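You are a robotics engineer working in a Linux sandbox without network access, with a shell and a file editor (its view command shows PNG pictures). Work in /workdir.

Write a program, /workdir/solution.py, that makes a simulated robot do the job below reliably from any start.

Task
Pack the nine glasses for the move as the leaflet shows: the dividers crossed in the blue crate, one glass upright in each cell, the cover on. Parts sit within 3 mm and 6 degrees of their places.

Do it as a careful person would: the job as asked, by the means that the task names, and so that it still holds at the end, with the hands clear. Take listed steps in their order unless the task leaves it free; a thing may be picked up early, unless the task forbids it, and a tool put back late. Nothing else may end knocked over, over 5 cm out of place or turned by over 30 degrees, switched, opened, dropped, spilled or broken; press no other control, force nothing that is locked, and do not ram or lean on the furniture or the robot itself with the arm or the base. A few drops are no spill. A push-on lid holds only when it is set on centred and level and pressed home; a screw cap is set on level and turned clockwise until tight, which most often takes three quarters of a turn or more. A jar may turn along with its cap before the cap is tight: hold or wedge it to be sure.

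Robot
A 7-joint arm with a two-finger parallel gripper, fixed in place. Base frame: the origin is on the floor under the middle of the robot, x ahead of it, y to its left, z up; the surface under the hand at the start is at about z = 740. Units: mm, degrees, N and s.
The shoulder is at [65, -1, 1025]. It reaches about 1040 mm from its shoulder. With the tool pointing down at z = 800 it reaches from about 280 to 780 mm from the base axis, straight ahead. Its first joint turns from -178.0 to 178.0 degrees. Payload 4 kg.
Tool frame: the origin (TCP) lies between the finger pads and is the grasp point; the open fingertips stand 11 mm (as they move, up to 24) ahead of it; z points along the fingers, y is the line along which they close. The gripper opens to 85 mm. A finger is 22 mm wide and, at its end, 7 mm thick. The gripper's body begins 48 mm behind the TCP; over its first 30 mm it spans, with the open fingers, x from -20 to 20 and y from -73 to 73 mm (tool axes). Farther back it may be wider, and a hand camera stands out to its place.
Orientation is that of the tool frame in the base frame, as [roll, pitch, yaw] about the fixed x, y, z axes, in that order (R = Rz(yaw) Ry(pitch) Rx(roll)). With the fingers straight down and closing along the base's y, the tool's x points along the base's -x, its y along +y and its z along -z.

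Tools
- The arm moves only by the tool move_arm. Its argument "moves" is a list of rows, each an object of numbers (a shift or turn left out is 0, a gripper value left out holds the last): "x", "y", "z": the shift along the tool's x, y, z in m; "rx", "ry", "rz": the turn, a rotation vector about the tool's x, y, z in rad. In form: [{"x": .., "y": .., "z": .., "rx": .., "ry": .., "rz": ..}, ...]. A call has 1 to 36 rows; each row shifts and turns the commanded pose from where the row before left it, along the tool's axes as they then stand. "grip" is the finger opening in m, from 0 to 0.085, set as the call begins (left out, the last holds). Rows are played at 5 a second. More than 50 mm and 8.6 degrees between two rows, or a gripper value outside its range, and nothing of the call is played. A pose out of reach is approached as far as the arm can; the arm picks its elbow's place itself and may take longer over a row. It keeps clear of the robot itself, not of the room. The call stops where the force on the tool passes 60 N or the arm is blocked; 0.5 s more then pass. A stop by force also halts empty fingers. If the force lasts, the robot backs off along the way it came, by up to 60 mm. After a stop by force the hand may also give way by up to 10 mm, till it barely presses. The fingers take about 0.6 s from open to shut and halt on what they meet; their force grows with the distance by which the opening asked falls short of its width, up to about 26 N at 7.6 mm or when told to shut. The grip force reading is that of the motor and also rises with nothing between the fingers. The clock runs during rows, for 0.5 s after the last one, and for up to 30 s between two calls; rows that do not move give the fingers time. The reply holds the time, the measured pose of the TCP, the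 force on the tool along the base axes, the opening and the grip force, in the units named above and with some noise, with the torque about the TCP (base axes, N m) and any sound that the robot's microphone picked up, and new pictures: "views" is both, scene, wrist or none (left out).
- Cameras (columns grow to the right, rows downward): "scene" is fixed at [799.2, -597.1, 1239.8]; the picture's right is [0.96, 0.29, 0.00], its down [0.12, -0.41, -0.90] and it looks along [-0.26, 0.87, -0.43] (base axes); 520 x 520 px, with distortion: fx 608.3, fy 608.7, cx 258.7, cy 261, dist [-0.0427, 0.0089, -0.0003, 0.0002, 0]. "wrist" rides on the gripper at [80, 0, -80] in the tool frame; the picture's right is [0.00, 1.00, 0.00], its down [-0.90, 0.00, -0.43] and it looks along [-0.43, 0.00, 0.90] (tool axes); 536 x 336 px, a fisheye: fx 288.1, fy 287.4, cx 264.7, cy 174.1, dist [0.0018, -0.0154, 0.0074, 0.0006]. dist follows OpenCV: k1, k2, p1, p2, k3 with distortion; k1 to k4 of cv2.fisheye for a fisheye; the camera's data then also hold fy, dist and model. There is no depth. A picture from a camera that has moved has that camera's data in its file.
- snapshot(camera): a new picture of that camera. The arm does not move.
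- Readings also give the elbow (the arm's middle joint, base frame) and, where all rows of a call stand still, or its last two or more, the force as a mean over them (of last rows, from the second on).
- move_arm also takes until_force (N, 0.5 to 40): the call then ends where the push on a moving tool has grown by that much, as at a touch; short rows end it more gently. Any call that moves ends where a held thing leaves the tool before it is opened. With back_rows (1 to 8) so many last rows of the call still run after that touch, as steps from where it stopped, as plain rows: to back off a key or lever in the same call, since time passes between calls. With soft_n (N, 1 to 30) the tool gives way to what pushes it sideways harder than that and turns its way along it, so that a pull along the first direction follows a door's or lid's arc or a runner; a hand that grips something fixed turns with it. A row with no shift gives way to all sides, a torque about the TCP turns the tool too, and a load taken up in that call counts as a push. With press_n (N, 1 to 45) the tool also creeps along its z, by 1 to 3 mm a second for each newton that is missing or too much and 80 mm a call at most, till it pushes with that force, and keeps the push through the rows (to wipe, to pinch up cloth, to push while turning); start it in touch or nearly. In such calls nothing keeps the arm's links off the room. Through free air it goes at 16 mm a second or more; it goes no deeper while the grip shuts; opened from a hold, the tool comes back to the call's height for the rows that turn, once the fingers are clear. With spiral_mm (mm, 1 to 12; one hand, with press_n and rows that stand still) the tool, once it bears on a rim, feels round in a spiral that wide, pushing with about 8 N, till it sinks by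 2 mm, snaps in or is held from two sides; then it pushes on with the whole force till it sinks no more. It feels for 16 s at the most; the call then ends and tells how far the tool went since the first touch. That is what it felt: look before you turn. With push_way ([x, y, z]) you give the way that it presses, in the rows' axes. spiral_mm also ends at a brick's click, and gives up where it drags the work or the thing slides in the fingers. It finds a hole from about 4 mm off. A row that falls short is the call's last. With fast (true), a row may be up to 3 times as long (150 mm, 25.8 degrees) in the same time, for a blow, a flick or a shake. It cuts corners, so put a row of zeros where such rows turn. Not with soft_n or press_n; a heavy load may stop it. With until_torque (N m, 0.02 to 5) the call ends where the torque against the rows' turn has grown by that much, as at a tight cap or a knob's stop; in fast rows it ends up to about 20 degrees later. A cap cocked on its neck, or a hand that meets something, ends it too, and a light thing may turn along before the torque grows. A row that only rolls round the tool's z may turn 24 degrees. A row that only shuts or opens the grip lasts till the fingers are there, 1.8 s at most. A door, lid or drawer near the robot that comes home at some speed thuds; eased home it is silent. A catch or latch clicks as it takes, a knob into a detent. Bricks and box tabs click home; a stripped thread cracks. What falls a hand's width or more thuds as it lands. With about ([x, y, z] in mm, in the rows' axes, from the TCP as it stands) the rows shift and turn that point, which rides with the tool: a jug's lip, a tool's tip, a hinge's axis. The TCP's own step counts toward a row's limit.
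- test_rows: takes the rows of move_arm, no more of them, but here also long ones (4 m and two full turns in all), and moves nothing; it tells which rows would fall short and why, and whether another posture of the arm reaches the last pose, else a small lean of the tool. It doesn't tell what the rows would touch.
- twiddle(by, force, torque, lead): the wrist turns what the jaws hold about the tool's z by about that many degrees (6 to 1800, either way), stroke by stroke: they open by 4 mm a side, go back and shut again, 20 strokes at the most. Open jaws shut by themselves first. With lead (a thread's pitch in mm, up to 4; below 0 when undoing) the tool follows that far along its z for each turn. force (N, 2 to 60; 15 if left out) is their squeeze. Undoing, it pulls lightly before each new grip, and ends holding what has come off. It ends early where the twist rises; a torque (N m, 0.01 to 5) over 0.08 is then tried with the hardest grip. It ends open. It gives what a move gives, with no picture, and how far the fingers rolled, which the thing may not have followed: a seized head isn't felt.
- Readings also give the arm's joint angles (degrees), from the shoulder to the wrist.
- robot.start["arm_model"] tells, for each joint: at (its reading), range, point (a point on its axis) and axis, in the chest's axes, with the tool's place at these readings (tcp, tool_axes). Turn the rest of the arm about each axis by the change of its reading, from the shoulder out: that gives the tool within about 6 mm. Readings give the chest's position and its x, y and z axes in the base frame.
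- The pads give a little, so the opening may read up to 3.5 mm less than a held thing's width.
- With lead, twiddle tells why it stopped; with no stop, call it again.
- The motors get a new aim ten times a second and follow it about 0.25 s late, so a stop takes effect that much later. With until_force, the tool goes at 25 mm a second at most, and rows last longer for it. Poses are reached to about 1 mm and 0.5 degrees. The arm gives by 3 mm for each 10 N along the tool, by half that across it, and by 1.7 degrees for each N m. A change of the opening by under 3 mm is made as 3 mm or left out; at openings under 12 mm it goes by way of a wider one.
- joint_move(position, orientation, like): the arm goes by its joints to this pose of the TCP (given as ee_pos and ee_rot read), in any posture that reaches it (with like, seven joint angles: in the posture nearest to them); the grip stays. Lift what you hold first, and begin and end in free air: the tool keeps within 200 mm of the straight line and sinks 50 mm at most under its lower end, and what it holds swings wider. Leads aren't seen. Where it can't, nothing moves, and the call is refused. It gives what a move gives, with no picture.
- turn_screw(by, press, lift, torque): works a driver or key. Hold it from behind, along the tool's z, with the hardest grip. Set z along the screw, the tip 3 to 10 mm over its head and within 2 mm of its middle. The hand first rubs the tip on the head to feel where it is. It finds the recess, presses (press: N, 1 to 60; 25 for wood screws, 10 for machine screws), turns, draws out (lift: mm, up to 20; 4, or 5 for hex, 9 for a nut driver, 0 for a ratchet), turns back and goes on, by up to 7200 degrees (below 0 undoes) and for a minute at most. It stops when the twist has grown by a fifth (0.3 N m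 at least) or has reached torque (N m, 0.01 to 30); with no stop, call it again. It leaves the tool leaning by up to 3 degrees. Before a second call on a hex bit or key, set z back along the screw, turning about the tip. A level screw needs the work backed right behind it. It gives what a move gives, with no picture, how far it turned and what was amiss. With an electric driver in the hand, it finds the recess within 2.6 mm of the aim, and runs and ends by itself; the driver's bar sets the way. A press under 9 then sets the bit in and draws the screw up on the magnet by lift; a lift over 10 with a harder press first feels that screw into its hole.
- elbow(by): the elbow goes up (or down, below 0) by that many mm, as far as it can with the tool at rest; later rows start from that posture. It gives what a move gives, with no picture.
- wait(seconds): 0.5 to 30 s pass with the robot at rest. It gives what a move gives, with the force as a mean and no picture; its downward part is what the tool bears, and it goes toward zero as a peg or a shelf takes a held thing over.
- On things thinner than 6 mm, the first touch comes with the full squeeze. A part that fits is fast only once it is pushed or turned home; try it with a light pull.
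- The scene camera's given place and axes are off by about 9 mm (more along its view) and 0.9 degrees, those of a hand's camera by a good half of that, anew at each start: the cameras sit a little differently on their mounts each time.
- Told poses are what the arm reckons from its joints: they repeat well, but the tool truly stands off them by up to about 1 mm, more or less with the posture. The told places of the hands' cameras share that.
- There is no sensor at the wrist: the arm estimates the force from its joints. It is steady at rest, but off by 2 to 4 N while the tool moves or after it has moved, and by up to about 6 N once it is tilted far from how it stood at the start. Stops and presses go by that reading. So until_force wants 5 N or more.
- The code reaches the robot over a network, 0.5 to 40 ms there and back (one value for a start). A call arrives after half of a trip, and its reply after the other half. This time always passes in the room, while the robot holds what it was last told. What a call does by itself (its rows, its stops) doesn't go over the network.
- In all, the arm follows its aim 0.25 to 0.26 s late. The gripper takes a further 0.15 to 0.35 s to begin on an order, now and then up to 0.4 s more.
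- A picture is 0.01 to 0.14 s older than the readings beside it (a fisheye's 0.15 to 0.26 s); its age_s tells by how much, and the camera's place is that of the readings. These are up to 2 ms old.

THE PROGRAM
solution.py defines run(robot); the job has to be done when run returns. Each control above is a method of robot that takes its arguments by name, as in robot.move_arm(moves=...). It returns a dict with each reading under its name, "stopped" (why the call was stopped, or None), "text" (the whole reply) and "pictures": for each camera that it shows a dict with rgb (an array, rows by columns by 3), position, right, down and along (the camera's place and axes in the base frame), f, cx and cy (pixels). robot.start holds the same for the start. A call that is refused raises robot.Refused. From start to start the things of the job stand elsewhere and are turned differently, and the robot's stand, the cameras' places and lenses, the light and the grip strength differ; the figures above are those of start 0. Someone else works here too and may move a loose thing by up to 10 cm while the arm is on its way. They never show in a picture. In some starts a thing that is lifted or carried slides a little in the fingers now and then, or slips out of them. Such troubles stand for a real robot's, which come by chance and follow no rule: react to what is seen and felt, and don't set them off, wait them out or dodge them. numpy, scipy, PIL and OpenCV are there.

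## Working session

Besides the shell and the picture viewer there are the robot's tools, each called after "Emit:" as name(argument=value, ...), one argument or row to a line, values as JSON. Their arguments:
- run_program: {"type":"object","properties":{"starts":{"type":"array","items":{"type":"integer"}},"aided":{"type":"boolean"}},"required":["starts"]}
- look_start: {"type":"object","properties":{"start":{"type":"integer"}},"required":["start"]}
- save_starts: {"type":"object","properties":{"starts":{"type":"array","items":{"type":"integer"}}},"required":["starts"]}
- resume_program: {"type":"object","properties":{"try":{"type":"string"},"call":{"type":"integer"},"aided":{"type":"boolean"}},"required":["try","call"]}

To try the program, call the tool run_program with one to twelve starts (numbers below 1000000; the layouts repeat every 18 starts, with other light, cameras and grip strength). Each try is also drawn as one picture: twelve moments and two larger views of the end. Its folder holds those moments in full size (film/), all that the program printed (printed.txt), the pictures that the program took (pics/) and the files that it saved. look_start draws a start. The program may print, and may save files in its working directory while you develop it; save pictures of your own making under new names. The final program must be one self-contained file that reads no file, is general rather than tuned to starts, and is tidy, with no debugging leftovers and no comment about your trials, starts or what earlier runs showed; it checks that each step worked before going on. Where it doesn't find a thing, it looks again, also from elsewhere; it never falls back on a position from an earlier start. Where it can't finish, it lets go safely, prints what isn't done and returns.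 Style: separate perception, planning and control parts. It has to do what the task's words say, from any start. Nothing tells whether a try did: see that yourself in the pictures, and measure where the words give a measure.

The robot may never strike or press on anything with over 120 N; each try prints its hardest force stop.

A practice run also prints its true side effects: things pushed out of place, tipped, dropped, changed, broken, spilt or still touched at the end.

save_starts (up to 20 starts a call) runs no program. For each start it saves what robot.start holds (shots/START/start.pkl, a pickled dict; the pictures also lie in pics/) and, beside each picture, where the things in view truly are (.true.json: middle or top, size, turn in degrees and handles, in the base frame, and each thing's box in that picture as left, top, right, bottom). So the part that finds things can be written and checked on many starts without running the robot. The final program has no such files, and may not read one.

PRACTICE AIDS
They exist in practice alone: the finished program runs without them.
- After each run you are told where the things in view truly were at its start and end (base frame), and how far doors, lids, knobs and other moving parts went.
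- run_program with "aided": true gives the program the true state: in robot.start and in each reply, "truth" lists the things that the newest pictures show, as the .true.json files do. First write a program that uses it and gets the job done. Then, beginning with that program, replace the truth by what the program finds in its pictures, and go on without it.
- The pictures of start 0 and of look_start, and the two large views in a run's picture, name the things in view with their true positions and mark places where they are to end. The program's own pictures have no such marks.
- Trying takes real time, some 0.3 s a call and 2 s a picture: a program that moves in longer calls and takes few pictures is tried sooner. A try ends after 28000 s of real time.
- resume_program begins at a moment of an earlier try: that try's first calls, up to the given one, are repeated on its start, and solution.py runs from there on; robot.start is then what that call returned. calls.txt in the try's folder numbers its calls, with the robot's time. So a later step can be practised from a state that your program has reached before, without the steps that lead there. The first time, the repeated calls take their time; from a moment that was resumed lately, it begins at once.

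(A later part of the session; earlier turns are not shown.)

```bash
cd /workdir/dev/parts; sed -n 1,290p job.py
```

```text
# --------------------------------------------------------------------------------------
# Control: the job
# --------------------------------------------------------------------------------------

class GiveUp(Exception):
    """A step failed again and again."""


def need(condition, trouble):
    if not condition:
        raise Setback(trouble)


def fitted(fit, least, trouble):
    need(fit.match > least, trouble)
    return fit.pose


class Job:
    """Packs the crate step by step, and keeps what is known of the things on the bench."""

    def __init__(self, robot):
        self.planner = Planner(robot.start)
        self.arm = Arm(robot, self.planner)
        self.crate = self.cover = self.origin = self.divider_spot = None
        self.dividers, self.seated, self.glasses, self.packed = [], [], [], {}
        self.attempt = 0
        self.steps = [("finding the crate", self.locate_crate)]
        self.steps += [(f"divider {k + 1}", partial(self.set_divider, *seat)) for k, seat in enumerate(DIVIDER_SEATS)]
        self.steps += [(f"glass {k + 1}", partial(self.pack_glass, k)) for k in range(len(GLASS_SEATS))]
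        self.steps += [("checking the cells", self.check_cells), ("the cover", self.put_cover)]

    def work(self):
        while self.steps:
            name, step = self.steps[0]
            for self.attempt in range(10):
                try:
                    step()
                    break
                except Setback as setback:
                    print(f"{name}: {setback}")
                    self.let_go()
            else:
                raise GiveUp(name)
            self.steps.pop(0)

    @property
    def rim(self):
        return TABLE_GUESS + BOARD_THICKNESS + RIM_HEIGHT if self.crate is None else self.crate.p[2]

    @property
    def board(self):
        return self.rim - RIM_HEIGHT

    @property
    def all_dividers(self):
        return self.seated + [divider for divider, _ in self.dividers]

    @property
    def all_glasses(self):
        return self.glasses + list(self.packed.values())

    def obstacles(self, but=None):
        """Points on the things that the hand has to keep off."""
        things = [(CRATE, self.crate)] + [(GLASS, glass) for glass in self.all_glasses]
        things += [(DIVIDER, divider) for divider in self.all_dividers]
        if self.cover is not None:
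            things += [(COVER, self.cover), (KNOB, self.cover)]
        return np.concatenate([pose(solid.points[::3 if solid in (GLASS, DIVIDER) else 1])
                               for solid, pose in things if pose is not but])

    # Looking round

    def go(self, goal, opening):
        """Takes the empty hand to a pose, over everything on the bench."""
        self.arm.travel(goal, self.rim + CLEAR_HEIGHT + 35, opening)
        return self.arm.view()

    def look(self, target, distance, heading, tilt=25):
        """A view of a point; each new attempt at a step takes it from a little elsewhere."""
        aside = 10 * min(self.attempt, 3) * direction(140 * self.attempt)
        return self.go(self.planner.viewpoint(target + aside, distance, heading, tilt, self.arm.seat), END_OPENING)

    def look_down(self, spots, distance=300):
        return [self.look(self.crate([x, y, 0]), distance, self.crate.yaw + 90) for x, y in spots]

    def search_crate(self):
        """Looks for the crate where the fixed camera shows blue, and else all over the bench."""
        spots = [spot_crate(self.arm.view("scene"), self.rim)]
        spots += [(self.planner.shoulder + 520 * direction(angle)) * [1, 1, 0] + self.rim * UP for angle in (0, 45, 90, -45)]
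        for spot in spots:
            for _ in range(2):
                if spot is not None:
                    view = self.look(spot, 330, self.planner.bearing(spot))
                    crate = find_crate(view, self.rim)
                    if crate is not None:
                        return crate, view
                    spot = spot_crate(view, self.rim)
        raise Setback("the crate is not in sight")

    def locate_crate(self):
        """Finds the crate and the side of its rack, calibrates the hand's camera and surveys the bench."""
        crate, overview = self.search_crate()
        bearing = self.planner.bearing(crate.p)
        views = [overview] + [self.look(crate.p + aside * direction(bearing + 90), distance, bearing + turn, tilt)
                              for turn, distance, tilt, aside in CALIBRATION_VIEWS]
        right = bearing - 90 + wrap(crate.yaw - bearing, 90)
        for turn in (0, 180, 90, -90):
            self.crate = level(crate.p, right + turn)
            rack = self.look_down(RACK_SPOTS)
            self.arm.mount, self.crate, matches = calibrate(views + rack, self.crate)
            need(np.median(matches) > 0.7, "the views of the crate do not agree")
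            rack.append(overview)
            self.dividers = [(divider, slots_up(rack, divider)) for divider in find_dividers(rack, self.crate)]
            if len(self.dividers) >= 4:
                self.note_bench(rack + self.look_down(BENCH_SPOTS))
                return
        raise Setback("the dividers are not in sight")

    def note_bench(self, views):
        self.glasses = find_glasses(views, self.crate)
        self.cover = find_cover(views, self.crate)

    def check_crate(self):
        """A view of the crate from above, in which it is found anew."""
        view, = self.look_down([(0, -20)], 260)
        crate = refit_crate([view], self.crate) or find_crate(view, self.rim) or self.search_crate()[0]
        self.crate = level(crate.p, self.crate.yaw + wrap(crate.yaw - self.crate.yaw, 90)).at_height(self.rim)
        return view

    # Taking and putting down

    def surround(self, grasp, opening, rise):
        """Goes round a part with the open fingers."""
        self.origin = grasp, opening, rise
        self.arm.settle(grasp.backed(min(np.linalg.norm(grasp.p - self.arm.pose.p), 50)), 0.6)
        need(not self.arm.touch(grasp), "the fingers met something on their way to the part")

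    def carry(self, goal):
        self.arm.travel(goal, self.arm.pose.p[2] + self.origin[2])

    def align(self, seat, held, hover, measure, in_crate=True):
        """Steers the held part over its seat; gives the tool pose at which it will sit there."""
        for _ in range(3):
            view = self.arm.view()
            if in_crate:
                crate = refit_crate([view], self.crate)
                need(crate is not None, "the crate is not where it was")
                self.crate = crate
            part = fitted(measure([view], view.tool @ held), 0.3, "the part does not sit in the fingers as it did")
            held = view.tool.inverse() @ part
            goal = self.crate @ seat @ part.inverse() @ self.arm.pose
            error = self.arm.pose.inverse() @ goal.raised(hover)
            self.arm.settle(goal.raised(hover))
            if np.linalg.norm(error.p) < 3 and error.angle < 2:
                break
        return goal

    def lower(self, goal, slide):
        """Lowers the held part until it rests, and lets go; it may have slid down in the fingers by up to slide."""
        self.arm.touch(goal.raised(-6))
        if self.arm.pose.p[2] - goal.p[2] > 3:
            self.arm.move(self.arm.pose.raised(4))
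            self.arm.touch(goal.raised(-6))
        need(self.arm.pose.p[2] - goal.p[2] < slide, "the part does not go all the way down")
        self.arm.open(self.origin[1])

    def let_go(self):
        """Puts back what the hand holds, or else sets it down where it is, and draws the hand back."""
        arm = self.arm
        if arm.width is not None:
            grasp, _, rise = self.origin
            with suppress(Setback):
                arm.travel(grasp.raised(min(rise, 60)), grasp.p[2] + rise)
        if arm.width is not None:
            with suppress(Setback):
                arm.touch(arm.pose.at_height(self.origin[0].p[2] - 4))
        with suppress(Setback):
            if self.origin is not None and arm.opening < self.origin[1] - 3:
                arm.open(self.origin[1])
            if arm.pose.p[2] < self.rim + CLEAR_HEIGHT + 30:
                arm.move(arm.pose.backed(50), step=20.0)

    # The dividers

    def divider_in(self, seat):
        """The divider in or near a place, seen from straight above and from the side, and whether it sits there."""
        place = self.crate @ seat
        heading = self.planner.outwards(place.p, place.yaw, 180)
        fit = fit_divider_top([self.look(place([0, aside, 0]), 220, heading, 10) for aside in (0, 80)], place)
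        if fit.match < 0.45:
            return None, False
        error = place.inverse() @ fit.pose
        return fit.pose, np.linalg.norm(error.p) < 3 and error.angle < 3

    def search_divider(self):
        """Looks for a divider in any attitude: where the last one was handled, then at the crate and at the rack."""
        for spot in (self.divider_spot, self.crate([40, 0, 0]), self.crate([200, 0, 0])):
            if spot is not None:
                x, y, _ = self.crate.inverse()(spot)
                views = self.look_down([(x - 110, y - 45), (x, y), (x + 110, y - 45)], 260)
                if stray := find_stray_divider(views, spot, self.all_dividers, self.board):
                    self.dividers.append((stray, slots_up(views, stray)))
                    return

    def fetch_divider(self, up):
        """Takes a divider with its slots up or down; gives how it sits in the hand."""
        for _ in range(5):
            if held := self.advance_divider(up):
                return held
            self.search_divider()
        raise Setback("the divider does not come to stand")

    def advance_divider(self, up):
        """Brings a fallen divider a step on, or else takes a standing one; gives None if none is held yet."""
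        order = sorted(self.dividers, key=lambda item: (on_edge(item[0]), np.linalg.norm(item[0].p - self.crate.p)))
        if order and not on_edge(order[0][0]):
            self.search_cover()
        for divider, slots in order:
            around = self.obstacles(but=divider), self.crate
            flat = lying_frame(divider, flip=slots != up)
            if on_edge(divider):
                if slots == up and (grasp := self.planner.divider_grasp(divider, *around)):
                    return self.grip_divider(divider, grasp, up)
            elif way := self.planner.righting(divider, *around):
                return self.right_divider(divider, way)
            elif plan := self.planner.scooping(flat, self.cover, *around):
                return self.scoop_divider(divider, *plan)
            elif plan := self.planner.laying_out(flat, self.cover, *around):
                return self.lay_out_divider(divider, *plan)
            elif way := self.planner.dragging(flat, *around):
                return self.drag_divider(divider, way)
        raise Setback("no divider that can be taken is in sight")

    def approach_divider(self, divider, grasp, opening, back):
        """Goes to just before a divider, whose place is not known from then on; gives a view of it."""
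        self.dividers = [item for item in self.dividers if item[0] is not divider]
        self.divider_spot = divider.p
        return self.go(grasp.backed(back), opening)

    def grip_divider(self, divider, grasp, up):
        """Takes a standing divider and sets it level, which frees it if it was wedged."""
        view = self.approach_divider(divider, grasp, DIVIDER_OPENING, 90)
        seen = fitted(fit_divider([view], divider), 0.6, "the divider has moved")
        need(slots_up([view], seen) == up, "the divider's slots point the wrong way")
        self.surround(seen @ divider.inverse() @ grasp, DIVIDER_OPENING, DIVIDER_RISE)
        self.arm.shut(DIVIDER_THICKNESS)
        held = self.arm.pose.inverse() @ seen
        levelled = level(seen.p, seen.yaw).raised(DIVIDER_LENGTH / 2 * abs(seen.R[2, 0]))
        self.arm.move(levelled @ held.inverse(), step=10.0)
        return held

    def right_divider(self, divider, way):
        """Tips a leaning divider upright and leaves it standing."""
        self.approach_divider(divider, way[0], DIVIDER_OPENING, 50)
        self.surround(way[0], DIVIDER_OPENING, 0)
        self.arm.move(*way[1:], step=2.0)
        self.arm.open(0.0)
        self.arm.open(DIVIDER_OPENING)
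        self.arm.move(self.arm.pose.backed(50), step=20.0)

    def drag_divider(self, divider, way):
        """Presses the shut fingers on a fallen divider and drags it along."""
        self.approach_divider(divider, way[0], 0.0, 40)
        need(self.arm.touch(way[0].backed(-8)), "the divider has moved")
        self.arm.move(self.arm.pose.shifted(way[1].p - way[0].p), step=2.0, press_n=5)
        self.arm.move(self.arm.pose.backed(50), step=20.0)

    def surround_flat(self, divider, grasp, opening, rise):
        view = self.approach_divider(divider, grasp, opening, 60)
        seen = fitted(fit_flat_divider([view], divider), 0.4, "the divider has moved")
        self.surround(seen @ divider.inverse() @ grasp, opening, rise)

    def lay_out_divider(self, divider, grasp, goal):
        """Takes a fallen divider across its long edges and lays it on the cover, with its top edge overhanging."""
        self.surround_flat(divider, grasp, FLAT_OPENING, lift(divider, 5, self.crate))
        self.arm.shut(DIVIDER_HEIGHT)
        self.carry(goal.raised(45))
        fit = fit_cover([self.arm.view()], self.cover, (4, 4, 0, 0, 0, 3), (12, 5, 2))
        goal = fitted(fit, 0.22, "the cover has moved") @ self.cover.inverse() @ goal
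        self.divider_spot = goal.p
        self.arm.settle(goal.raised(15))
        self.lower(goal, 10)
        self.arm.move(self.arm.pose.backed(50), step=20.0)

    def scoop_divider(self, divider, grasp, held):
        """Lifts the overhanging edge of a divider on one finger until the other meets it."""
        self.surround_flat(divider, grasp, SCOOP_OPENING, 70)
        self.arm.move(self.arm.pose.raised(8), step=3.0)
        self.arm.shut(DIVIDER_THICKNESS)
```

```bash
cd /workdir/dev/parts; sed -n 290,530p job.py; cat ../debug.py ../inj3.py ../inj4.py ../build.py
```

```text
        self.arm.shut(DIVIDER_THICKNESS)
        return held

    def set_divider(self, seat, up):
        if self.attempt:
            self.check_crate()
            divider, seated = self.divider_in(seat)
            if seated:
                self.seated.append(divider)
                return
            if divider is None:
                self.search_divider()
            else:
                self.dividers.append((divider, up))
        held = self.fetch_divider(up)

        seat = self.planner.turned_seat(self.crate, seat, held, (0, 180), DIVIDER_RISE)
        need(seat is not None, "the divider's place is out of reach")
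        self.carry((self.crate @ seat @ held.inverse()).raised(DIVIDER_HOVER))
        self.lower(self.align(seat, held, DIVIDER_HOVER, fit_divider), 14)
        self.arm.move(self.arm.pose.backed(50), step=20.0, rest=0)
        divider, seated = self.divider_in(seat)
        need(seated, "the divider does not sit in its place")
        self.seated.append(divider)

    # The glasses

    def replace_glass(self, old, *new):
        self.glasses = [glass for glass in self.glasses if glass is not old] + list(new)

    def close_in(self, glass, grasp, opening, back):
        """Goes to just before a grasp and finds the glass there; gives None if it lies the other way round."""
        view = self.go(grasp.backed(back), opening)
        fit = fit_glass([view], glass, self.board, 6, (12, 5, 2), trust=0.12)
        seen = fitted(fit, 0.55 if stands(glass) else 0.4, "the glass has moved")
        self.replace_glass(glass, seen)
        need(not stray_glass(view, self.all_glasses, seen.p), "another glass has come near")
        return seen if seen.R[:, 2] @ glass.R[:, 2] > 0 else None

    def recount(self):
        """Looks anew which cells hold a glass, and where the other glasses are."""
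        view = self.check_crate()
        fits = {cell: fit_rim([view], self.crate @ seat) for cell, seat in enumerate(GLASS_SEATS)}
        self.packed = {cell: fit.pose for cell, fit in fits.items() if fit.match > 0.55}
        self.note_bench([view] + self.look_down(BENCH_SPOTS))

    def pack_glass(self, cell):
        if self.attempt:
            self.recount()
        if cell in self.packed:
            self.centre_glass(self.check_crate(), cell)
        else:
            self.fill_cell(cell)

    def fill_cell(self, cell):
        for _ in range(6):
            if self.advance_glass(cell):
                return
        raise Setback("the glass does not come to stand")

    def advance_glass(self, cell):
        """Packs a standing glass, or else brings a lying one a step on; tells whether the cell is filled."""
        for glass in sorted(self.glasses, key=lambda pose: (not stands(pose), np.linalg.norm(pose.p - self.crate.p))):
            around = self.obstacles(but=glass), self.crate
            if stands(glass):
                if grasp := self.planner.glass_grasp(glass, GLASS_SEATS[cell], *around):
                    self.insert_glass(glass, grasp, cell)
                    return True
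            elif plan := self.planner.standing_up(glass, *around):
                return self.stand_up(glass, *plan)
            elif plan := self.planner.bringing_over(glass, *around):
                return self.bring_over(glass, *plan)
        raise Setback("no glass that can be taken is in sight")

    def take_glass(self, glass, grasp, opening, width, rise):
        """Goes round a glass on the bench, makes sure that it is still there and shuts the fingers."""
        self.surround(grasp, opening, rise)
        seen = fitted(fit_resting_glass([self.arm.view()], glass), 0.25, "the glass is not between the fingers")
        need(np.linalg.norm(seen.p - glass.p) < 6, "the glass has moved")
        self.arm.shut(width)

    def hold_glass(self, guess):
        """Where a glass that still rests on the bench sits in the fingers that have shut on it."""
        view = self.arm.view()
        seen = fitted(fit_resting_glass([view], guess), 0.25, "the glass is not between the fingers")
        return view.tool.inverse() @ seen

    def insert_glass(self, glass, grasp, cell):
        seen = self.close_in(glass, grasp, GLASS_OPENING, 50)
        rise = lift(seen, GLASS_HEIGHT / 2, self.crate)
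        self.take_glass(seen, grasp.shifted(seen.p - glass.p), GLASS_OPENING, 2 * GLASS_RADIUS, rise)
        held = self.hold_glass(level(seen.p, grasp.heading))
        self.replace_glass(seen)

        seat = self.planner.turned_seat(self.crate, GLASS_SEATS[cell], held, DIAGONALS, GLASS_HOVER)
        need(seat is not None, "the cell is out of reach")
        self.carry((self.crate @ seat @ held.inverse()).raised(GLASS_HOVER))
        self.lower(self.align(seat, held, GLASS_HOVER, fit_held_glass), 15)
        self.arm.move(self.arm.pose.backed(75), rest=3)
        self.centre_glass(self.arm.view(), cell)

    def note_cell(self, views, cell):
        """Finds the glass in a cell; gives the shift that would take it to the middle."""
        place = self.crate @ GLASS_SEATS[cell]
        self.packed[cell] = fitted(fit_rim(views, place), 0.5, "no glass stands in the cell")
        return place.p - self.packed[cell].p

    def centre_glass(self, view, cell):
        """Checks a glass in its cell, and sets it nearer to the middle if it is off."""
        for tolerance in (1.5, 1.5, 2.0, np.inf):
            self.crate = refit_crate([view], self.crate) or self.crate
            shift = self.note_cell([view], cell)
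            if np.linalg.norm(shift) < tolerance:
                return
            view = self.shift_glass(cell, shift)

    def shift_glass(self, cell, shift):
        """Lifts a glass off the floor of its cell and sets it down again; gives a view of it there."""
        glass = self.packed[cell]
        grasp = self.planner.glass_grasp(glass, GLASS_SEATS[cell], self.obstacles(but=glass), self.crate)
        need(grasp is not None, "there is no room to take the glass again")
        self.go(grasp.backed(50), GLASS_OPENING)
        self.surround(grasp, GLASS_OPENING, 10)
        self.arm.shut(2 * GLASS_RADIUS)
        self.arm.move(grasp.raised(5), step=10.0)
        self.arm.settle(grasp.shifted(shift).raised(5))
        self.lower(grasp.shifted(shift), 15)
        self.arm.move(self.arm.pose.backed(75), rest=3)
        return self.arm.view()

    def bring_over(self, glass, grasp, opening, place):
        """Lays a lying glass on the free stage beside the crate, with its mouth towards the crate."""
        seen = self.close_in(glass, grasp, opening, 70)
        if seen is not None:
            width = GLASS_HEIGHT if opening == END_OPENING else GLASS_RADIUS + GLASS_FOOT
            self.take_glass(seen, seen @ glass.inverse() @ grasp, opening, width, lift(seen, GLASS_RADIUS, self.crate))
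            goal = place @ glass.inverse() @ grasp
            self.carry(goal.raised(20))
            self.lower(goal, 15)
            self.arm.move(self.arm.pose.backed(50), step=20.0)
            self.replace_glass(seen, place)

    def stand_up(self, glass, grasp, upright):
        """Takes a lying glass aslant, turns it by a quarter turn and stands it where it lay."""
        seen = self.close_in(glass, grasp, GLASS_OPENING, 60)
        if seen is not None:
            self.take_glass(seen, seen @ glass.inverse() @ grasp, GLASS_OPENING, GLASS_RADIUS + GLASS_FOOT, 45)
            held = self.hold_glass(seen)
            self.carry((upright @ held.inverse()).raised(15))
            self.lower(self.align(self.crate.inverse() @ upright, held, 15, fit_held_glass, in_crate=False), 15)
            self.arm.move(self.arm.pose.backed(60), step=20.0)
            self.replace_glass(seen, upright)

    def check_cells(self):
        """Looks at the filled crate from both sides; packs a cell that is empty and centres a glass that is off."""
        if self.attempt:
            self.recount()
        for cell in range(len(GLASS_SEATS)):
            if cell not in self.packed:
                self.fill_cell(cell)
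        views = [self.look(self.crate.p, 230, self.planner.bearing(self.crate.p) + turn) for turn in (-90, 90)]
        self.crate = refit_crate(views, self.crate) or self.crate
        shifts = [self.note_cell(views, cell) for cell in range(len(GLASS_SEATS))]
        for cell, shift in enumerate(shifts):
            if np.linalg.norm(shift) > 2.2:
                self.centre_glass(self.shift_glass(cell, shift), cell)

    # The cover

    def cover_offset(self):
        """Looks across the crate from two corners; tells how the cover sits off its place, or None if it is not there."""
        heading = self.planner.outwards(self.crate.p, self.crate.yaw + 45, 90)
        views = [self.look(self.crate.p, 300, heading + turn, -10) for turn in (-90, 90)]
        self.crate = refit_crate(views, self.crate, 0.15) or self.crate
        fit = fit_cover(views, self.crate @ COVER_PLACE, (3, 3, 3, 2, 2, 3), (10, 5, 2))
        if fit.match < 0.5:
            return None
        self.cover = fit.pose
        return (self.crate @ COVER_PLACE).inverse() @ fit.pose

    def search_cover(self):
        near = (300, -60) if self.cover is None else self.crate.inverse()(self.cover.p)[:2]
        self.cover = (find_cover(self.look_down([np.add(near, shift) for shift in ((-70, 0), (70, 0))]), self.crate)
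                      or find_cover(self.look_down(BENCH_SPOTS + RACK_SPOTS), self.crate))
        need(self.cover is not None, "the cover is not in sight")

    def take_cover(self):
        """Takes the cover by its knob; gives how it sits in the hand."""
        grasp = self.planner.cover_grasp(self.cover, self.crate)
        need(grasp is not None, "the cover is out of reach")
        view = self.go(grasp.backed(45), KNOB_OPENING)
        seen = fitted(fit_cover([view], self.cover, (6, 6, 2, 1, 1, 5), (12, 5, 2)), 0.5, "the cover has moved")
        rise = lift(seen, COVER_HEIGHT, self.crate)
        self.surround(seen @ self.cover.inverse() @ grasp, KNOB_OPENING, rise)
        self.arm.shut(2 * KNOB_RADIUS)
        return self.arm.pose.inverse() @ seen

    def put_cover(self):
        offset = self.cover_offset() if self.attempt else None
        if offset is None or offset.p[2] > 6:
            if self.attempt or self.cover is None:
                self.search_cover()
            held = self.take_cover()
            seat = self.planner.turned_seat(self.crate, COVER_PLACE, held, (0, 90, 180, 270), COVER_HOVER)
            need(seat is not None, "the cover's place is out of reach")
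            self.carry((self.crate @ seat @ held.inverse()).raised(COVER_HOVER))
            self.lower(self.align(seat, held, COVER_HOVER, fit_held_cover, in_crate=False), 10)
            self.arm.move(self.arm.pose.backed(60), step=20.0)
            offset = self.cover_offset()
        for tolerance in (1.5, 1.8, 2.2):
            need(offset is not None and offset.p[2] < 3, "the cover does not sit on the crate")
            if np.linalg.norm(offset.p[:2]) < tolerance and offset.angle < 3:
                return
            self.shift_cover(self.crate @ COVER_PLACE @ self.cover.inverse())
            offset = self.cover_offset()
        need(offset is not None and np.linalg.norm(offset.p) < 3, "the cover does not sit on the crate")

    def shift_cover(self, change):
        """Lifts the cover off its ledge and sets it down again, moved by a small change."""
        self.take_cover()
        grasp = self.origin[0]
        self.arm.move(grasp.raised(6), step=10.0)
        self.arm.settle((change @ grasp).raised(6))
        self.lower(change @ grasp, 10)
        self.arm.move(self.arm.pose.backed(60), step=20.0)


def run(robot):
    job = Job(robot)
    try:
        job.work()
        print("The crate is packed.")
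    except (GiveUp, robot.Refused):
        with suppress(robot.Refused):
            job.let_go()
        print("Not done:", ", ".join(name for name, _ in job.steps))


# ---- development wrapper (never part of the final program) ----
import pickle, sys, traceback, builtins
np.set_printoptions(precision=1, suppress=True, linewidth=200)
OUT, LOG, STATE = [], [], {}
def print(*a):
    OUT.append(' '.join(map(str, a))); builtins.print(*a)
def note(*a):
    OUT.append('    ' + ' '.join(map(str, a)))
def stack():
    f, names = sys._getframe(2), []
    while f:
        if isinstance(f.f_locals.get('self'), Job) and f.f_code.co_name[0] != '<': names.append(f.f_code.co_name)
        f = f.f_back
    return '/'.join(names[::-1][1:])
class Spy:
    def __init__(self, robot): self.r, self.start, self.Refused, self.seen = robot, robot.start, robot.Refused, {}
    def __getattr__(self, name):
        def call(**k):
            rep = getattr(self.r, name)(**k); arm = STATE['job'].arm; STATE['n'] = STATE.get('n', 0) + 1
            STATE['truth'] = rep.get('truth', [])
            if name == 'snapshot':
                pic = dict(rep['pictures'][k['camera']]); job = STATE['job']
                pic['rgb'] = cv2.imencode('.png', pic['rgb'])[1]
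                LOG.append(dict(tag=stack(), pic=pic, truth=rep.get('truth'), R=arm.pose.R, p=arm.pose.p, opening=arm.opening, seat=(arm.seat.R, arm.seat.p), mount=arm.mount,
                                crate=None if job.crate is None else (job.crate.R, job.crate.p), call=STATE['n']))
                q = STATE.get('q', [0] * 7); m = job.planner.wrist_angles(arm.pose); LOG[-1]['q'] = q
                note(f"#{len(LOG) - 1} call {STATE['n']} {stack()}", f'JOINTS {q} model {m[::-1]}' if np.abs(np.abs(q[4:]) - m[::-1]).max() > 25 or abs(q[6]) > 155 or q[5] < 12 else '')
            else:
                if rep['stopped'] or 'until_force' in k or rep.get('sound') or 'sound' in rep['text']:
                    note(f"call {STATE['n']} t={rep['time_s']} {stack()} p={rep['ee_pos']} F={rep['wrist_force']} op={rep['opening']} stop={str(rep['stopped'])[:60]} {rep.get('sound', '')}")
                elif 'short' in rep['text'] or 'reach' in rep['text']: note(f"call {STATE['n']} {stack()} SHORT", rep['text'].replace('\n', ' ')[200:700])
                STATE['q'] = rep['joint angles']; STATE['t0'] = STATE.get('t', 0)
                if rep['time_s'] - STATE['t0'] > 1.5 + 0.25 * len(k.get('moves', [])) + (9 if 'until_force' in k else 0): note(f"call {STATE['n']} SLOW {rep['time_s'] - STATE['t0']:.1f} rows {len(k.get('moves', []))}")
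                STATE['j7'] = max(STATE.get('j7', 0), abs(rep['joint angles'][6])) if STATE['n'] > 3 else 0; STATE['t'] = rep['time_s']
            return rep
        return call
_fitted = fitted
def fitted(fit, least, trouble):
    near = min(STATE['truth'], key=lambda t: np.linalg.norm(t['centre'] - fit.pose.p), default=None)
    e = STATE['job'].crate.inverse() @ fit.pose
    note(f"  fit {fit.match:.2f} [{trouble[:22]}] in crate {e.p} up {np.degrees(e.R[2, :2])}", '' if near is None else f"- truth {fit.pose.p - near['centre']} tilt {near['tilt']}")
    return _fitted(fit, least, trouble)
_top = fit_divider_top
def fit_divider_top(views, guess):
    f = _top(views, guess); e = guess.inverse() @ f.pose; note(f'  top {f.match:.2f} {e.p} {e.angle:.1f}'); return f
_run = run
def run(robot):
    init = Job.__init__
    def spy_init(self, r): STATE['job'] = self; init(self, r)
    Job.__init__ = spy_init
    nb = Job.note_bench
    def spy_bench(self, views):
        nb(self, views); c = self.crate.inverse()
        note('crate', self.crate.p, round(self.crate.yaw, 2), 'mount', self.arm.mount, 'cover', None if self.cover is None else c(self.cover.p), 'dividers', [(int(c(d.p)[0]), u) for d, u in self.dividers])
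        note('glasses', len(self.glasses), [(*c(g.p)[:2].round().astype(int).tolist(), 'up' if stands(g) else int(angle_of(g.R[:, 2]))) for g in self.glasses])
    Job.note_bench = spy_bench
    try: _run(Spy(robot))
    except Exception: print(traceback.format_exc())
    finally:
        print('time', STATE.get('t'), 'j7', STATE.get('j7'), 'pics', len(LOG))
        pickle.dump(LOG, open('log.pkl', 'wb')); open('out.txt', 'w').write('\n'.join(OUT))
_off = Job.cover_offset
def spy_offset(self):
    o = _off(self); T = {t['name']: np.array(t['centre']) for t in STATE['truth']}
    tr = turn_z(-self.crate.yaw) @ (T['crate cover'] - T['glass crate']) if 'crate cover' in T and 'glass crate' in T else None
    note('  COVER', None if o is None else (o.p, round(o.angle, 1)), 'truth', tr); return o
Job.cover_offset = spy_offset
_cell = Job.note_cell
def spy_cell(self, views, cell):
    s = _cell(self, views, cell); T = [np.array(t['centre']) for t in STATE['truth'] if t['name'] == 'glass crate']
    G = [np.array(t['centre']) for t in STATE['truth'] if 'juice' in t['name']]
    if T and G:
        w = level(T[0], self.crate.yaw)(GLASS_SEATS[cell].p); e = (min(G, key=lambda g: np.linalg.norm((g - w)[:2])) - w)[:2]
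        note(f'  CELL {cell} views {len(views)} seen {-s[:2]} {np.linalg.norm(s):.1f} true {e} {np.linalg.norm(e):.1f}')
    return s
Job.note_cell = spy_cell
_carry = Job.carry
def div_truth(job): return [(job.crate.inverse()(t['centre']).round().tolist(), t['yaw'], t['tilt']) for t in STATE['truth'] if 'divider' in t['name']]
def drop_carry(self, goal):
    arm = self.arm; rng = STATE.setdefault('rng', np.random.default_rng(int(abs(arm.mount[0]) * 1e6)))
    k = STATE.setdefault('k', rng.integers(1, 5))
    if self.steps[0][0] == f'divider {k}' and 'dropped' not in STATE:
        STATE['dropped'] = 1
        side = rng.choice([-1, 1]); u = self.crate.R[:, 0]
        arm.move(arm.pose.raised(22), step=25.0)
        foot = arm.pose.p - 42 * UP
        turn = Pose(turn_by(np.cross(UP, u) * side * 12), foot + u * side * rng.uniform(2, 5)) @ Pose(np.eye(3), -foot)
        arm.move(turn @ arm.pose); arm.open(12); arm.move(arm.pose.backed(50))
        print('DROP', k, side)
        raise Setback('injected drop')
    _carry(self, goal)
Job.carry = drop_carry
_rec = Job.search_divider
def spy_rec(self):
    _rec(self); ci = self.crate.inverse()
    print('  found', [(ci(d.p).round().tolist(), round(np.degrees(np.arcsin(abs(d.R[2, 1])))), s) for d, s in self.dividers][-1:], 'truth', [t for t in div_truth(self) if t[0][2] not in range(-28, -20)])
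Job.search_divider = spy_rec
_pack = Job.pack_glass
def stop_pack(self, cell):
    self.check_crate(); print('dividers', div_truth(self)); self.steps = self.steps[:1]; raise GiveUp()
Job.pack_glass = stop_pack
_carry = Job.carry
def div_truth(job): return [(job.crate.inverse()(t['centre']).round().tolist(), t['yaw'], t['tilt']) for t in STATE['truth'] if 'divider' in t['name']]
def drop_carry(self, goal):
    arm = self.arm; rng = STATE.setdefault('rng', np.random.default_rng(int(abs(arm.mount[0]) * 1e6)))
    k = STATE.setdefault('k', rng.integers(1, 5))
    if self.steps[0][0] == f'divider {k}' and 'dropped' not in STATE:
        STATE['dropped'] = 1
        side = rng.choice([-1, 1]); u = self.crate.R[:, 0]
        up = arm.pose.raised(self.origin[2]); arm.move(up, step=25.0); f = rng.uniform(0.15, 1); g = goal.at_height(up.p[2])
        arm.move(tool_pose(up.p + f * (g.p - up.p), up.heading + f * (self.planner.wrist_turn(g) - self.planner.wrist_turn(up) + self.planner.bearing(g.p) - self.planner.bearing(up.p)))); side = round(f, 2)
        arm.open(12); arm.move(arm.pose.backed(50))
        print('DROP', k, side)
        raise Setback('injected drop')
    _carry(self, goal)
Job.carry = drop_carry
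_rec = Job.search_divider
def spy_rec(self):
    _rec(self); ci = self.crate.inverse()
    print('  found', [(ci(d.p).round().tolist(), round(np.degrees(np.arcsin(abs(d.R[2, 1])))), s) for d, s in self.dividers][-1:], 'truth', [t for t in div_truth(self) if t[0][2] not in range(-28, -20)])
Job.search_divider = spy_rec
_pack = Job.pack_glass
def stop_pack(self, cell):
    self.check_crate(); print('dividers', div_truth(self)); self.steps = self.steps[:1]; raise GiveUp()
Job.pack_glass = stop_pack
import sys
ORDER='head consts geom shapes camera crate dividers glasses cover plan control job'.split()
parts=[open(f'/workdir/dev/parts/{p}.py').read().strip('\n')+'\n' for p in ORDER]
src=parts[0]+'\n'+'\n\n'.join(parts[1:])
if 'final' not in sys.argv:
    src+=open('/workdir/dev/debug.py').read()
    for extra in sys.argv[1:]: src+='\n'+open(extra).read()
open('/workdir/solution.py','w').write(src); compile(src,'solution.py','exec'); print(len(src.splitlines()),'lines')
```

```bash
cd /workdir/runs; grep -v "^    #" 016_start41/out.txt | cut -c1-260 | tail -70
```

```text
      fit 0.81 [the divider has moved] in crate [182.8  -0.  -35.1] up [  0.3 -57.3] - truth [-0.6  0.1 -1.8] tilt 90
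    call 182 t=286.0 set_divider/fetch_divider/advance_divider/lay_out_divider/surround_flat/surround p=[531.8, 182.6, 787.1] F=[1.2, -1.1, 0.2] op=58.0 stop=None 
      fit 0.50 [the cover has moved] in crate [392.3   4.    4.6] up [-0.1 -0. ] - truth [-1.7  0.7 13.8] tilt 0
    call 192 t=298.6 set_divider/fetch_divider/advance_divider/lay_out_divider/lower p=[595.8, 62.9, 830.9] F=[0.6, 0.1, 2.0] op=49.9 stop=stopped in row 6: the force on the tool changed by as much a 
  found [([312.0, -39.0, 8.0], 89, False)] truth [([313.0, -38.0, 9.0], 73.0, 90)]
    call 203 SLOW 6.5 rows 8
      fit 0.76 [the divider has moved] in crate [312.5 -39.2   6.2] up [  0.1 -57.3] - truth [-0.7 -0.3 -2.6] tilt 90
    call 210 t=331.8 set_divider/fetch_divider/advance_divider/scoop_divider/surround_flat/surround p=[585.1, 57.3, 833.1] F=[1.9, -0.2, 0.5] op=66.0 stop=None 
      fit 0.84 [the part does not sit ] in crate [29.1  1.1 36.9] up [-0.3  0.1] - truth [-1.4 -1.6  5.1] tilt 179
    call 221 t=350.2 set_divider/lower p=[430.4, 296.1, 870.7] F=[-0.4, -1.0, -0.2] op=4.0 stop=stopped in row 4: the force on the tool changed by as much a 
    call 224 t=353.6 set_divider/lower p=[430.5, 296.7, 869.1] F=[1.3, -1.1, 1.8] op=4.0 stop=stopped in row 4: the force on the tool changed by as much a 
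divider 3: the part does not go all the way down
    call 228 t=366.0 let_go p=[584.5, 58.0, 832.3] F=[-3.5, -0.8, 5.1] op=5.5 stop=None 
      top 0.05 [ 0.   2.  16.8] 2.0
  found [([338.0, -25.0, 8.0], 87, False)] truth [([339.0, -24.0, 9.0], 74.0, 90)]
    call 245 SLOW 6.5 rows 8
    call 249 SLOW 5.4 rows 12
      fit 0.90 [the divider has moved] in crate [338.1 -24.9   5.8] up [ -0.1 -57.2] - truth [-1.1  0.3 -2.9] tilt 90
    call 255 t=409.6 set_divider/fetch_divider/advance_divider/lay_out_divider/surround_flat/surround p=[626.9, 53.5, 830.1] F=[-0.9, -1.2, 5.8] op=58.8 stop=None 
    call 256 SLOW 2.0 rows 1
      fit 0.50 [the cover has moved] in crate [394.    4.7   4.5] up [0. 0.] - truth [-1.6  0.9 13.7] tilt 0
    call 265 t=421.1 set_divider/fetch_divider/advance_divider/lay_out_divider/lower p=[599.0, 61.9, 832.2] F=[-0.3, 0.1, 1.5] op=49.9 stop=stopped in row 6: the force on the tool changed by as much a 
    call 268 t=424.5 set_divider/fetch_divider/advance_divider/lay_out_divider/lower p=[599.5, 62.2, 832.4] F=[-0.4, -1.8, 1.3] op=49.9 stop=stopped in row 4: the force on the tool changed by as much a 
  found [([314.0, -37.0, 8.0], 89, False)] truth [([314.0, -38.0, 9.0], 73.0, 90)]
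    call 279 SLOW 6.4 rows 8
      fit 0.77 [the divider has moved] in crate [314.  -38.    6.6] up [ -0.  -57.3] - truth [-0.4  0.  -2.2] tilt 90
    call 287 t=458.5 set_divider/fetch_divider/advance_divider/scoop_divider/surround_flat/surround p=[588.6, 56.9, 833.8] F=[0.8, -1.0, 1.8] op=66.5 stop=None 
      fit 0.85 [the part does not sit ] in crate [29.5 -2.7 37.5] up [0.2 0. ] - truth [-1.4 -1.3  7.8] tilt 177
    call 298 t=477.0 set_divider/lower p=[430.2, 296.5, 871.7] F=[0.5, -0.3, 1.9] op=4.0 stop=stopped in row 4: the force on the tool changed by as much a 
    call 301 t=480.4 set_divider/lower p=[429.7, 296.2, 870.5] F=[-1.1, -0.9, 2.4] op=4.0 stop=stopped in row 4: the force on the tool changed by as much a 
divider 3: the part does not go all the way down
    call 304 t=483.9 let_go p=[462.3, 248.7, 904.0] F=[-0.4, -0.1, -0.2] op=0.0 stop=stopped in row 7: the held thing left the tool; the commande 
      top 0.29 [ 0.  12.8  1.7] 13.4
    call 320 SLOW 8.3 rows 17
    call 322 SLOW 3.4 rows 7
  found [([49.0, -0.0, 2.0], 1, False)] truth [([49.0, -0.0, 3.0], -149.0, 179)]
    call 326 SLOW 7.0 rows 9
      fit 0.95 [the divider has moved] in crate [48.9  0.1  2. ] up [ 0.1 -1.3] - truth [-0.4  0.5 -0.7] tilt 179
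    call 329 t=525.3 set_divider/fetch_divider/advance_divider/grip_divider/surround p=[446.5, 281.9, 821.7] F=[0.0, 0.1, 0.4] op=18.4 stop=None 
      fit 0.90 [the part does not sit ] in crate [29.4 -0.5 37.2] up [0.1 0. ] - truth [-2.  -0.5  4.5] tilt 177
    call 340 t=538.4 set_divider/lower p=[431.3, 297.6, 835.3] F=[-2.5, -1.2, 3.5] op=4.0 stop=stopped in row 8: the force on the tool changed by as much a 
    call 343 t=541.7 set_divider/lower p=[432.1, 298.9, 836.1] F=[-0.9, 0.9, 2.5] op=4.0 stop=stopped in row 4: the force on the tool changed by as much a 
divider 3: the part does not go all the way down
    call 347 t=548.0 let_go p=[446.9, 283.0, 860.6] F=[-0.4, 0.3, 0.2] op=4.0 stop=stopped in row 7: the force on the tool changed by as much a 
      top 0.03 [ 0.  -0.5 -4.7] 5.2
  found [([53.0, 2.0, 16.0], 7, False)] truth [([54.0, 3.0, 17.0], -145.0, 170)]
    call 364 SLOW 7.0 rows 10
      fit 0.93 [the divider has moved] in crate [53.2  2.8 16.2] up [-7.7  6.6] - truth [-0.6  0.2 -0.6] tilt 170
    call 367 t=577.4 set_divider/fetch_divider/advance_divider/grip_divider/surround p=[454.7, 282.7, 834.1] F=[-0.1, -0.4, 0.1] op=18.4 stop=None 
      fit 0.95 [the part does not sit ] in crate [29.  -0.6 37.9] up [-0. -0.] - truth [-0.8 -0.1 -0.8] tilt 180
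    call 378 t=592.6 set_divider/lower p=[433.3, 298.7, 797.3] F=[-0.7, 0.5, 2.1] op=4.0 stop=stopped in row 15: the force on the tool changed by as much  
      top 0.84 [ 0.  -0.4  1.3] 0.1
      fit 0.91 [the divider has moved] in crate [235.6  -1.3 -27.4] up [0. 0.] - truth [-0.7  0.8 -1.1] tilt 180
    call 391 t=612.1 set_divider/fetch_divider/advance_divider/grip_divider/surround p=[561.1, 137.2, 792.2] F=[1.3, -0.3, 0.6] op=17.6 stop=None 
      fit 0.88 [the part does not sit ] in crate [-30.6  -0.9  37.5] up [0.2 0.2] - truth [-1.6 -0.5  3.8] tilt 178
    call 402 t=629.4 set_divider/lower p=[390.9, 340.6, 845.8] F=[0.5, 1.0, 0.2] op=4.0 stop=stopped in row 5: the force on the tool changed by as much a 
    call 405 t=633.2 set_divider/lower p=[390.3, 340.2, 835.4] F=[0.1, -0.1, 1.3] op=4.0 stop=stopped in row 6: the force on the tool changed by as much a 
divider 4: the part does not go all the way down
    call 409 t=644.8 let_go p=[561.2, 136.1, 813.3] F=[1.2, -1.6, -0.4] op=4.0 stop=stopped in row 11: the force on the tool changed by as much  
      top 0.02 [0.  1.7 8.5] 2.4
  found [([234.0, -1.0, -27.0], 0, False)] truth []
    call 427 SLOW 11.4 rows 32
      fit 0.89 [the divider has moved] in crate [234.3  -0.8 -27.3] up [ 0.1 -0.4] - truth [-1.  -0.  -1.1] tilt 180
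    call 432 t=685.3 set_divider/fetch_divider/advance_divider/grip_divider/surround p=[561.9, 137.4, 793.5] F=[0.1, 1.0, 0.6] op=18.0 stop=None 
      fit 0.93 [the part does not sit ] in crate [-29.7   0.1  36.5] up [-0.1  0.5] - truth [-0.9  0.3 -1.3] tilt 180
    call 443 t=704.6 set_divider/lower p=[391.1, 340.4, 798.5] F=[0.1, -1.6, 1.6] op=4.0 stop=stopped in row 15: the force on the tool changed by as much  
      top 0.71 [ 0.  -0.2  0.4] 0.3
dividers [([1.0, 30.0, -21.0], -44.0, 0), ([-0.0, -30.0, -21.0], -45.0, 0), ([30.0, -0.0, -21.0], -135.0, 180), ([-29.0, 0.0, -21.0], -135.0, 180)]
Not done: glass 1
time 715.3 j7 134.6 pics 116
```

```bash
cd /workdir/runs; cut -c1-330 016_start49/out.txt | sed -n '45,110p'
```

```text
    #28 call 89 set_divider/fetch_divider/advance_divider/search_cover/look_down/look/go 
    #29 call 91 set_divider/fetch_divider/advance_divider/search_cover/look_down/look/go 
    call 92 SLOW 6.2 rows 15
    #30 call 93 set_divider/fetch_divider/advance_divider/drag_divider/approach_divider/go 
    call 94 t=159.9 set_divider/fetch_divider/advance_divider/drag_divider p=[606.3, 249.0, 795.8] F=[-0.1, 0.8, -2.1] op=0.0 stop=stopped in row 11: the force on the tool changed by as much  
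    #31 call 99 set_divider/fetch_divider/spy_rec/search_divider/look_down/look/go 
    #32 call 101 set_divider/fetch_divider/spy_rec/search_divider/look_down/look/go 
    #33 call 103 set_divider/fetch_divider/spy_rec/search_divider/look_down/look/go 
  found [([144.0, 2.0, -34.0], 89, False)] truth [([144.0, 3.0, -35.0], 45.0, 90)]
    call 104 SLOW 7.0 rows 7
    #34 call 105 set_divider/fetch_divider/advance_divider/search_cover/look_down/look/go 
    #35 call 107 set_divider/fetch_divider/advance_divider/search_cover/look_down/look/go 
    call 108 SLOW 5.6 rows 14
    #36 call 109 set_divider/fetch_divider/advance_divider/lay_out_divider/surround_flat/approach_divider/go 
      fit 0.92 [the divider has moved] in crate [144.    2.9 -35.4] up [ 0.1 57.3] - truth [-0.3  0.1 -0.7] tilt 90
    call 114 t=193.2 set_divider/fetch_divider/advance_divider/lay_out_divider/surround_flat/surround p=[613.3, 246.0, 788.2] F=[-0.4, 3.1, 0.0] op=58.4 stop=None 
    #37 call 119 set_divider/fetch_divider/advance_divider/lay_out_divider 
      fit 0.53 [the cover has moved] in crate [411.4 -33.7   4.6] up [-0.  0.] - truth [-1.6  0.6 15.2] tilt 0
    call 124 t=207.1 set_divider/fetch_divider/advance_divider/lay_out_divider/lower p=[696.5, -11.3, 831.1] F=[0.6, 0.8, 0.7] op=49.9 stop=stopped in row 6: the force on the tool changed by as much a 
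    #38 call 130 set_divider/fetch_divider/spy_rec/search_divider/look_down/look/go 
    #39 call 132 set_divider/fetch_divider/spy_rec/search_divider/look_down/look/go 
    #40 call 134 set_divider/fetch_divider/spy_rec/search_divider/look_down/look/go 
  found [([385.0, -121.0, 8.0], 87, True)] truth [([386.0, -121.0, 7.0], 118.0, 90)]
    call 135 SLOW 7.0 rows 10
    #41 call 136 set_divider/fetch_divider/advance_divider/search_cover/look_down/look/go 
    #42 call 138 set_divider/fetch_divider/advance_divider/search_cover/look_down/look/go 
    #43 call 140 set_divider/fetch_divider/advance_divider/scoop_divider/surround_flat/approach_divider/go JOINTS [-64.5, 64.9, -62.2, 112.0, 13.4, -0.9, 145.7] model [101.2  49.1 121.3]
      fit 0.62 [the divider has moved] in crate [ 384.9 -123.6    8.2] up [-0.  57.2] - truth [-2.8 -1.4  0.8] tilt 90
    call 142 t=239.0 set_divider/fetch_divider/advance_divider/scoop_divider/surround_flat/surround p=[678.6, -9.8, 840.1] F=[0.8, 0.7, 2.0] op=66.4 stop=None 
    #44 call 148 set_divider/align JOINTS [27.4, 41.3, -21.1, 82.1, -157.0, -60.2, 79.9] model [ 7.2 57.4 88.1]
      fit 0.92 [the part does not sit ] in crate [  1.  -31.7  36.4] up [-0.   0.1] - truth [-0.9  0.7  8. ] tilt 2
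    call 150 t=257.0 set_divider/lower p=[495.0, 319.8, 826.9] F=[-0.4, 3.0, -1.0] op=4.0 stop=stopped in row 14: the force on the tool changed by as much  
    call 153 t=260.4 set_divider/lower p=[495.3, 319.4, 826.7] F=[0.3, 0.8, -0.8] op=4.0 stop=stopped in row 4: the force on the tool changed by as much a 
    #45 call 160 set_divider/divider_in/look/go JOINTS [32.0, 39.5, -21.5, 80.8, -154.0, -64.8, 74.6] model [11.3 61.4 94.4]
    #46 call 162 set_divider/divider_in/look/go JOINTS [35.1, 50.0, -21.5, 59.8, -152.9, -74.8, 78.1] model [10.4 71.6 92.4]
      top 0.70 [-0.  -1.  -0.6] 0.3
    #47 call 164 set_divider/fetch_divider/advance_divider/grip_divider/approach_divider/go JOINTS [-2.4, 72.7, -83.8, 51.9, -107.4, -95.9, 175.5] model [ 0.1 74.  25.6]
      fit 0.89 [the divider has moved] in crate [204.9  -0.2 -27.4] up [0. 0.] - truth [0.2 0.5 0.3] tilt 180
    call 169 t=281.6 set_divider/fetch_divider/advance_divider/grip_divider/surround p=[661.6, 211.5, 793.7] F=[-0.2, 1.1, 1.4] op=18.4 stop=None 
    #48 call 175 set_divider/align JOINTS [6.3, 77.1, -92.5, 69.6, -101.4, -96.9, 148.6] model [ 0.  62.5 10.2]
      fit 0.96 [the part does not sit ] in crate [28.  -0.5 37. ] up [-0.2  0.1] - truth [-0.1  0.4 -0.4] tilt 180
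    call 180 t=297.0 set_divider/lower p=[538.5, 333.5, 798.5] F=[0.0, 0.2, 0.7] op=4.0 stop=stopped in row 15: the force on the tool changed by as much  
    #49 call 187 set_divider/divider_in/look/go JOINTS [-1.4, 72.7, -96.6, 83.1, -100.3, -90.8, 141.6] model [ 2.3 50.2 12.7]
    #50 call 189 set_divider/divider_in/look/go JOINTS [5.9, 71.5, -95.7, 86.1, -100.5, -89.7, 131.8] model [ 0.9 47.7  3.6]
      top 0.79 [ 0.  -0.4  0.1] 0.3
    call 190 set_divider/fetch_divider/advance_divider/grip_divider/approach_divider/go SHORT .5, 51.0, -87.8, -106.4, 175.3] elbow: [474.1, -27.9, 1096.9] out of reach, approached as far as the arm can: row 9 (row 9: joint 7 at its end (1 is at the shoulder); short by 17.0 mm and 1.0 degrees) joints allow a turn about the tool'
    #51 call 191 set_divider/fetch_divider/advance_divider/grip_divider/approach_divider/go JOINTS [-2.0, 81.0, -104.5, 51.0, -87.8, -106.4, 175.3] model [ 0.1 74.1 26.9]
      fit 0.83 [the divider has moved] in crate [236.1  -0.3 -27.4] up [0. 0.] - truth [1.  0.1 0.3] tilt 180
divider 4: the divider's slots point the wrong way
    #52 call 193 set_divider/check_crate/look_down/look/go JOINTS [-7.8, 73.5, -112.6, 107.1, -91.6, -92.3, 122.9] model [ 8.8 29.4 16.6]
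    #53 call 195 set_divider/divider_in/look/go JOINTS [5.8, 76.9, -103.1, 85.7, -94.9, -96.9, 132.1] model [ 1.3 48.5  5.2]
    #54 call 197 set_divider/divider_in/look/go JOINTS [-1.5, 77.9, -104.1, 83.1, -94.3, -97.3, 142.1] model [ 2.9 50.  14.8]
      top 0.02 [0.  2.6 5.6] 1.2
    #55 call 199 set_divider/spy_rec/search_divider/look_down/look/go JOINTS [-23.0, 77.4, -115.9, 104.1, -92.9, -92.3, 140.9] model [20.3 34.1 42.9]
    #56 call 201 set_divider/spy_rec/search_divider/look_down/look/go JOINTS [-24.4, 80.2, -114.5, 85.0, -90.3, -91.3, 162.6] model [21.2 44.1 49.9]
    call 202 set_divider/spy_rec/search_divider/look_down/look/go SHORT , 78.6, -87.0, -96.4, 175.3] elbow: [418.0, -217.0, 1070.0] out of reach, approached as far as the arm can: row 3 (row 3: joint 7 at its end (1 is at the shoulder); short by 9.0 mm and 0.0 degrees) joints allow a turn about the tool's z of: [350.0, 0.0] ches
    #57 call 203 set_divider/spy_rec/search_divider/look_down/look/go JOINTS [-29.1, 84.6, -121.0, 78.6, -87.0, -96.4, 175.3] model [23.7 50.  59.5]
  found [([234.0, -1.0, -26.0], 0, False)] truth []
    call 204 set_divider/fetch_divider/advance_divider/grip_divider/approach_divider/go SHORT 8, 60.3, -88.5, -102.8, 175.4] elbow: [463.0, -100.0, 1097.1] out of reach, approached as far as the arm can: row 4 (row 4: joint 7 at its end (1 is at the shoulder); short by 25.0 mm and 5.0 degrees) joints allow a turn about the tool'
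    call 204 SLOW 6.8 rows 8
    #58 call 205 set_divider/fetch_divider/advance_divider/grip_divider/approach_divider/go JOINTS [-12.1, 81.0, -108.8, 60.3, -88.5, -102.8, 175.4] model [ 5.2 65.4 35.2]
      fit 0.84 [the divider has moved] in crate [233.8  -1.  -26.2] up [ 0.1 -0.2] - truth [-0.7  0.7  1.4] tilt 180
divider 4: the divider's slots point the wrong way
    #59 call 207 set_divider/check_crate/look_down/look/go JOINTS [-10.4, 76.6, -116.2, 107.8, -90.5, -96.1, 125.7] model [11.4 29.8 22.7]
    #60 call 209 set_divider/divider_in/look/go JOINTS [2.7, 78.1, -105.3, 88.0, -93.8, -98.5, 133.3] model [ 1.5 46.9  8.3]
    #61 call 211 set_divider/divider_in/look/go JOINTS [-4.3, 79.2, -106.1, 83.6, -93.6, -99.0, 144.2] model [ 3.6 50.1 17.9]
```

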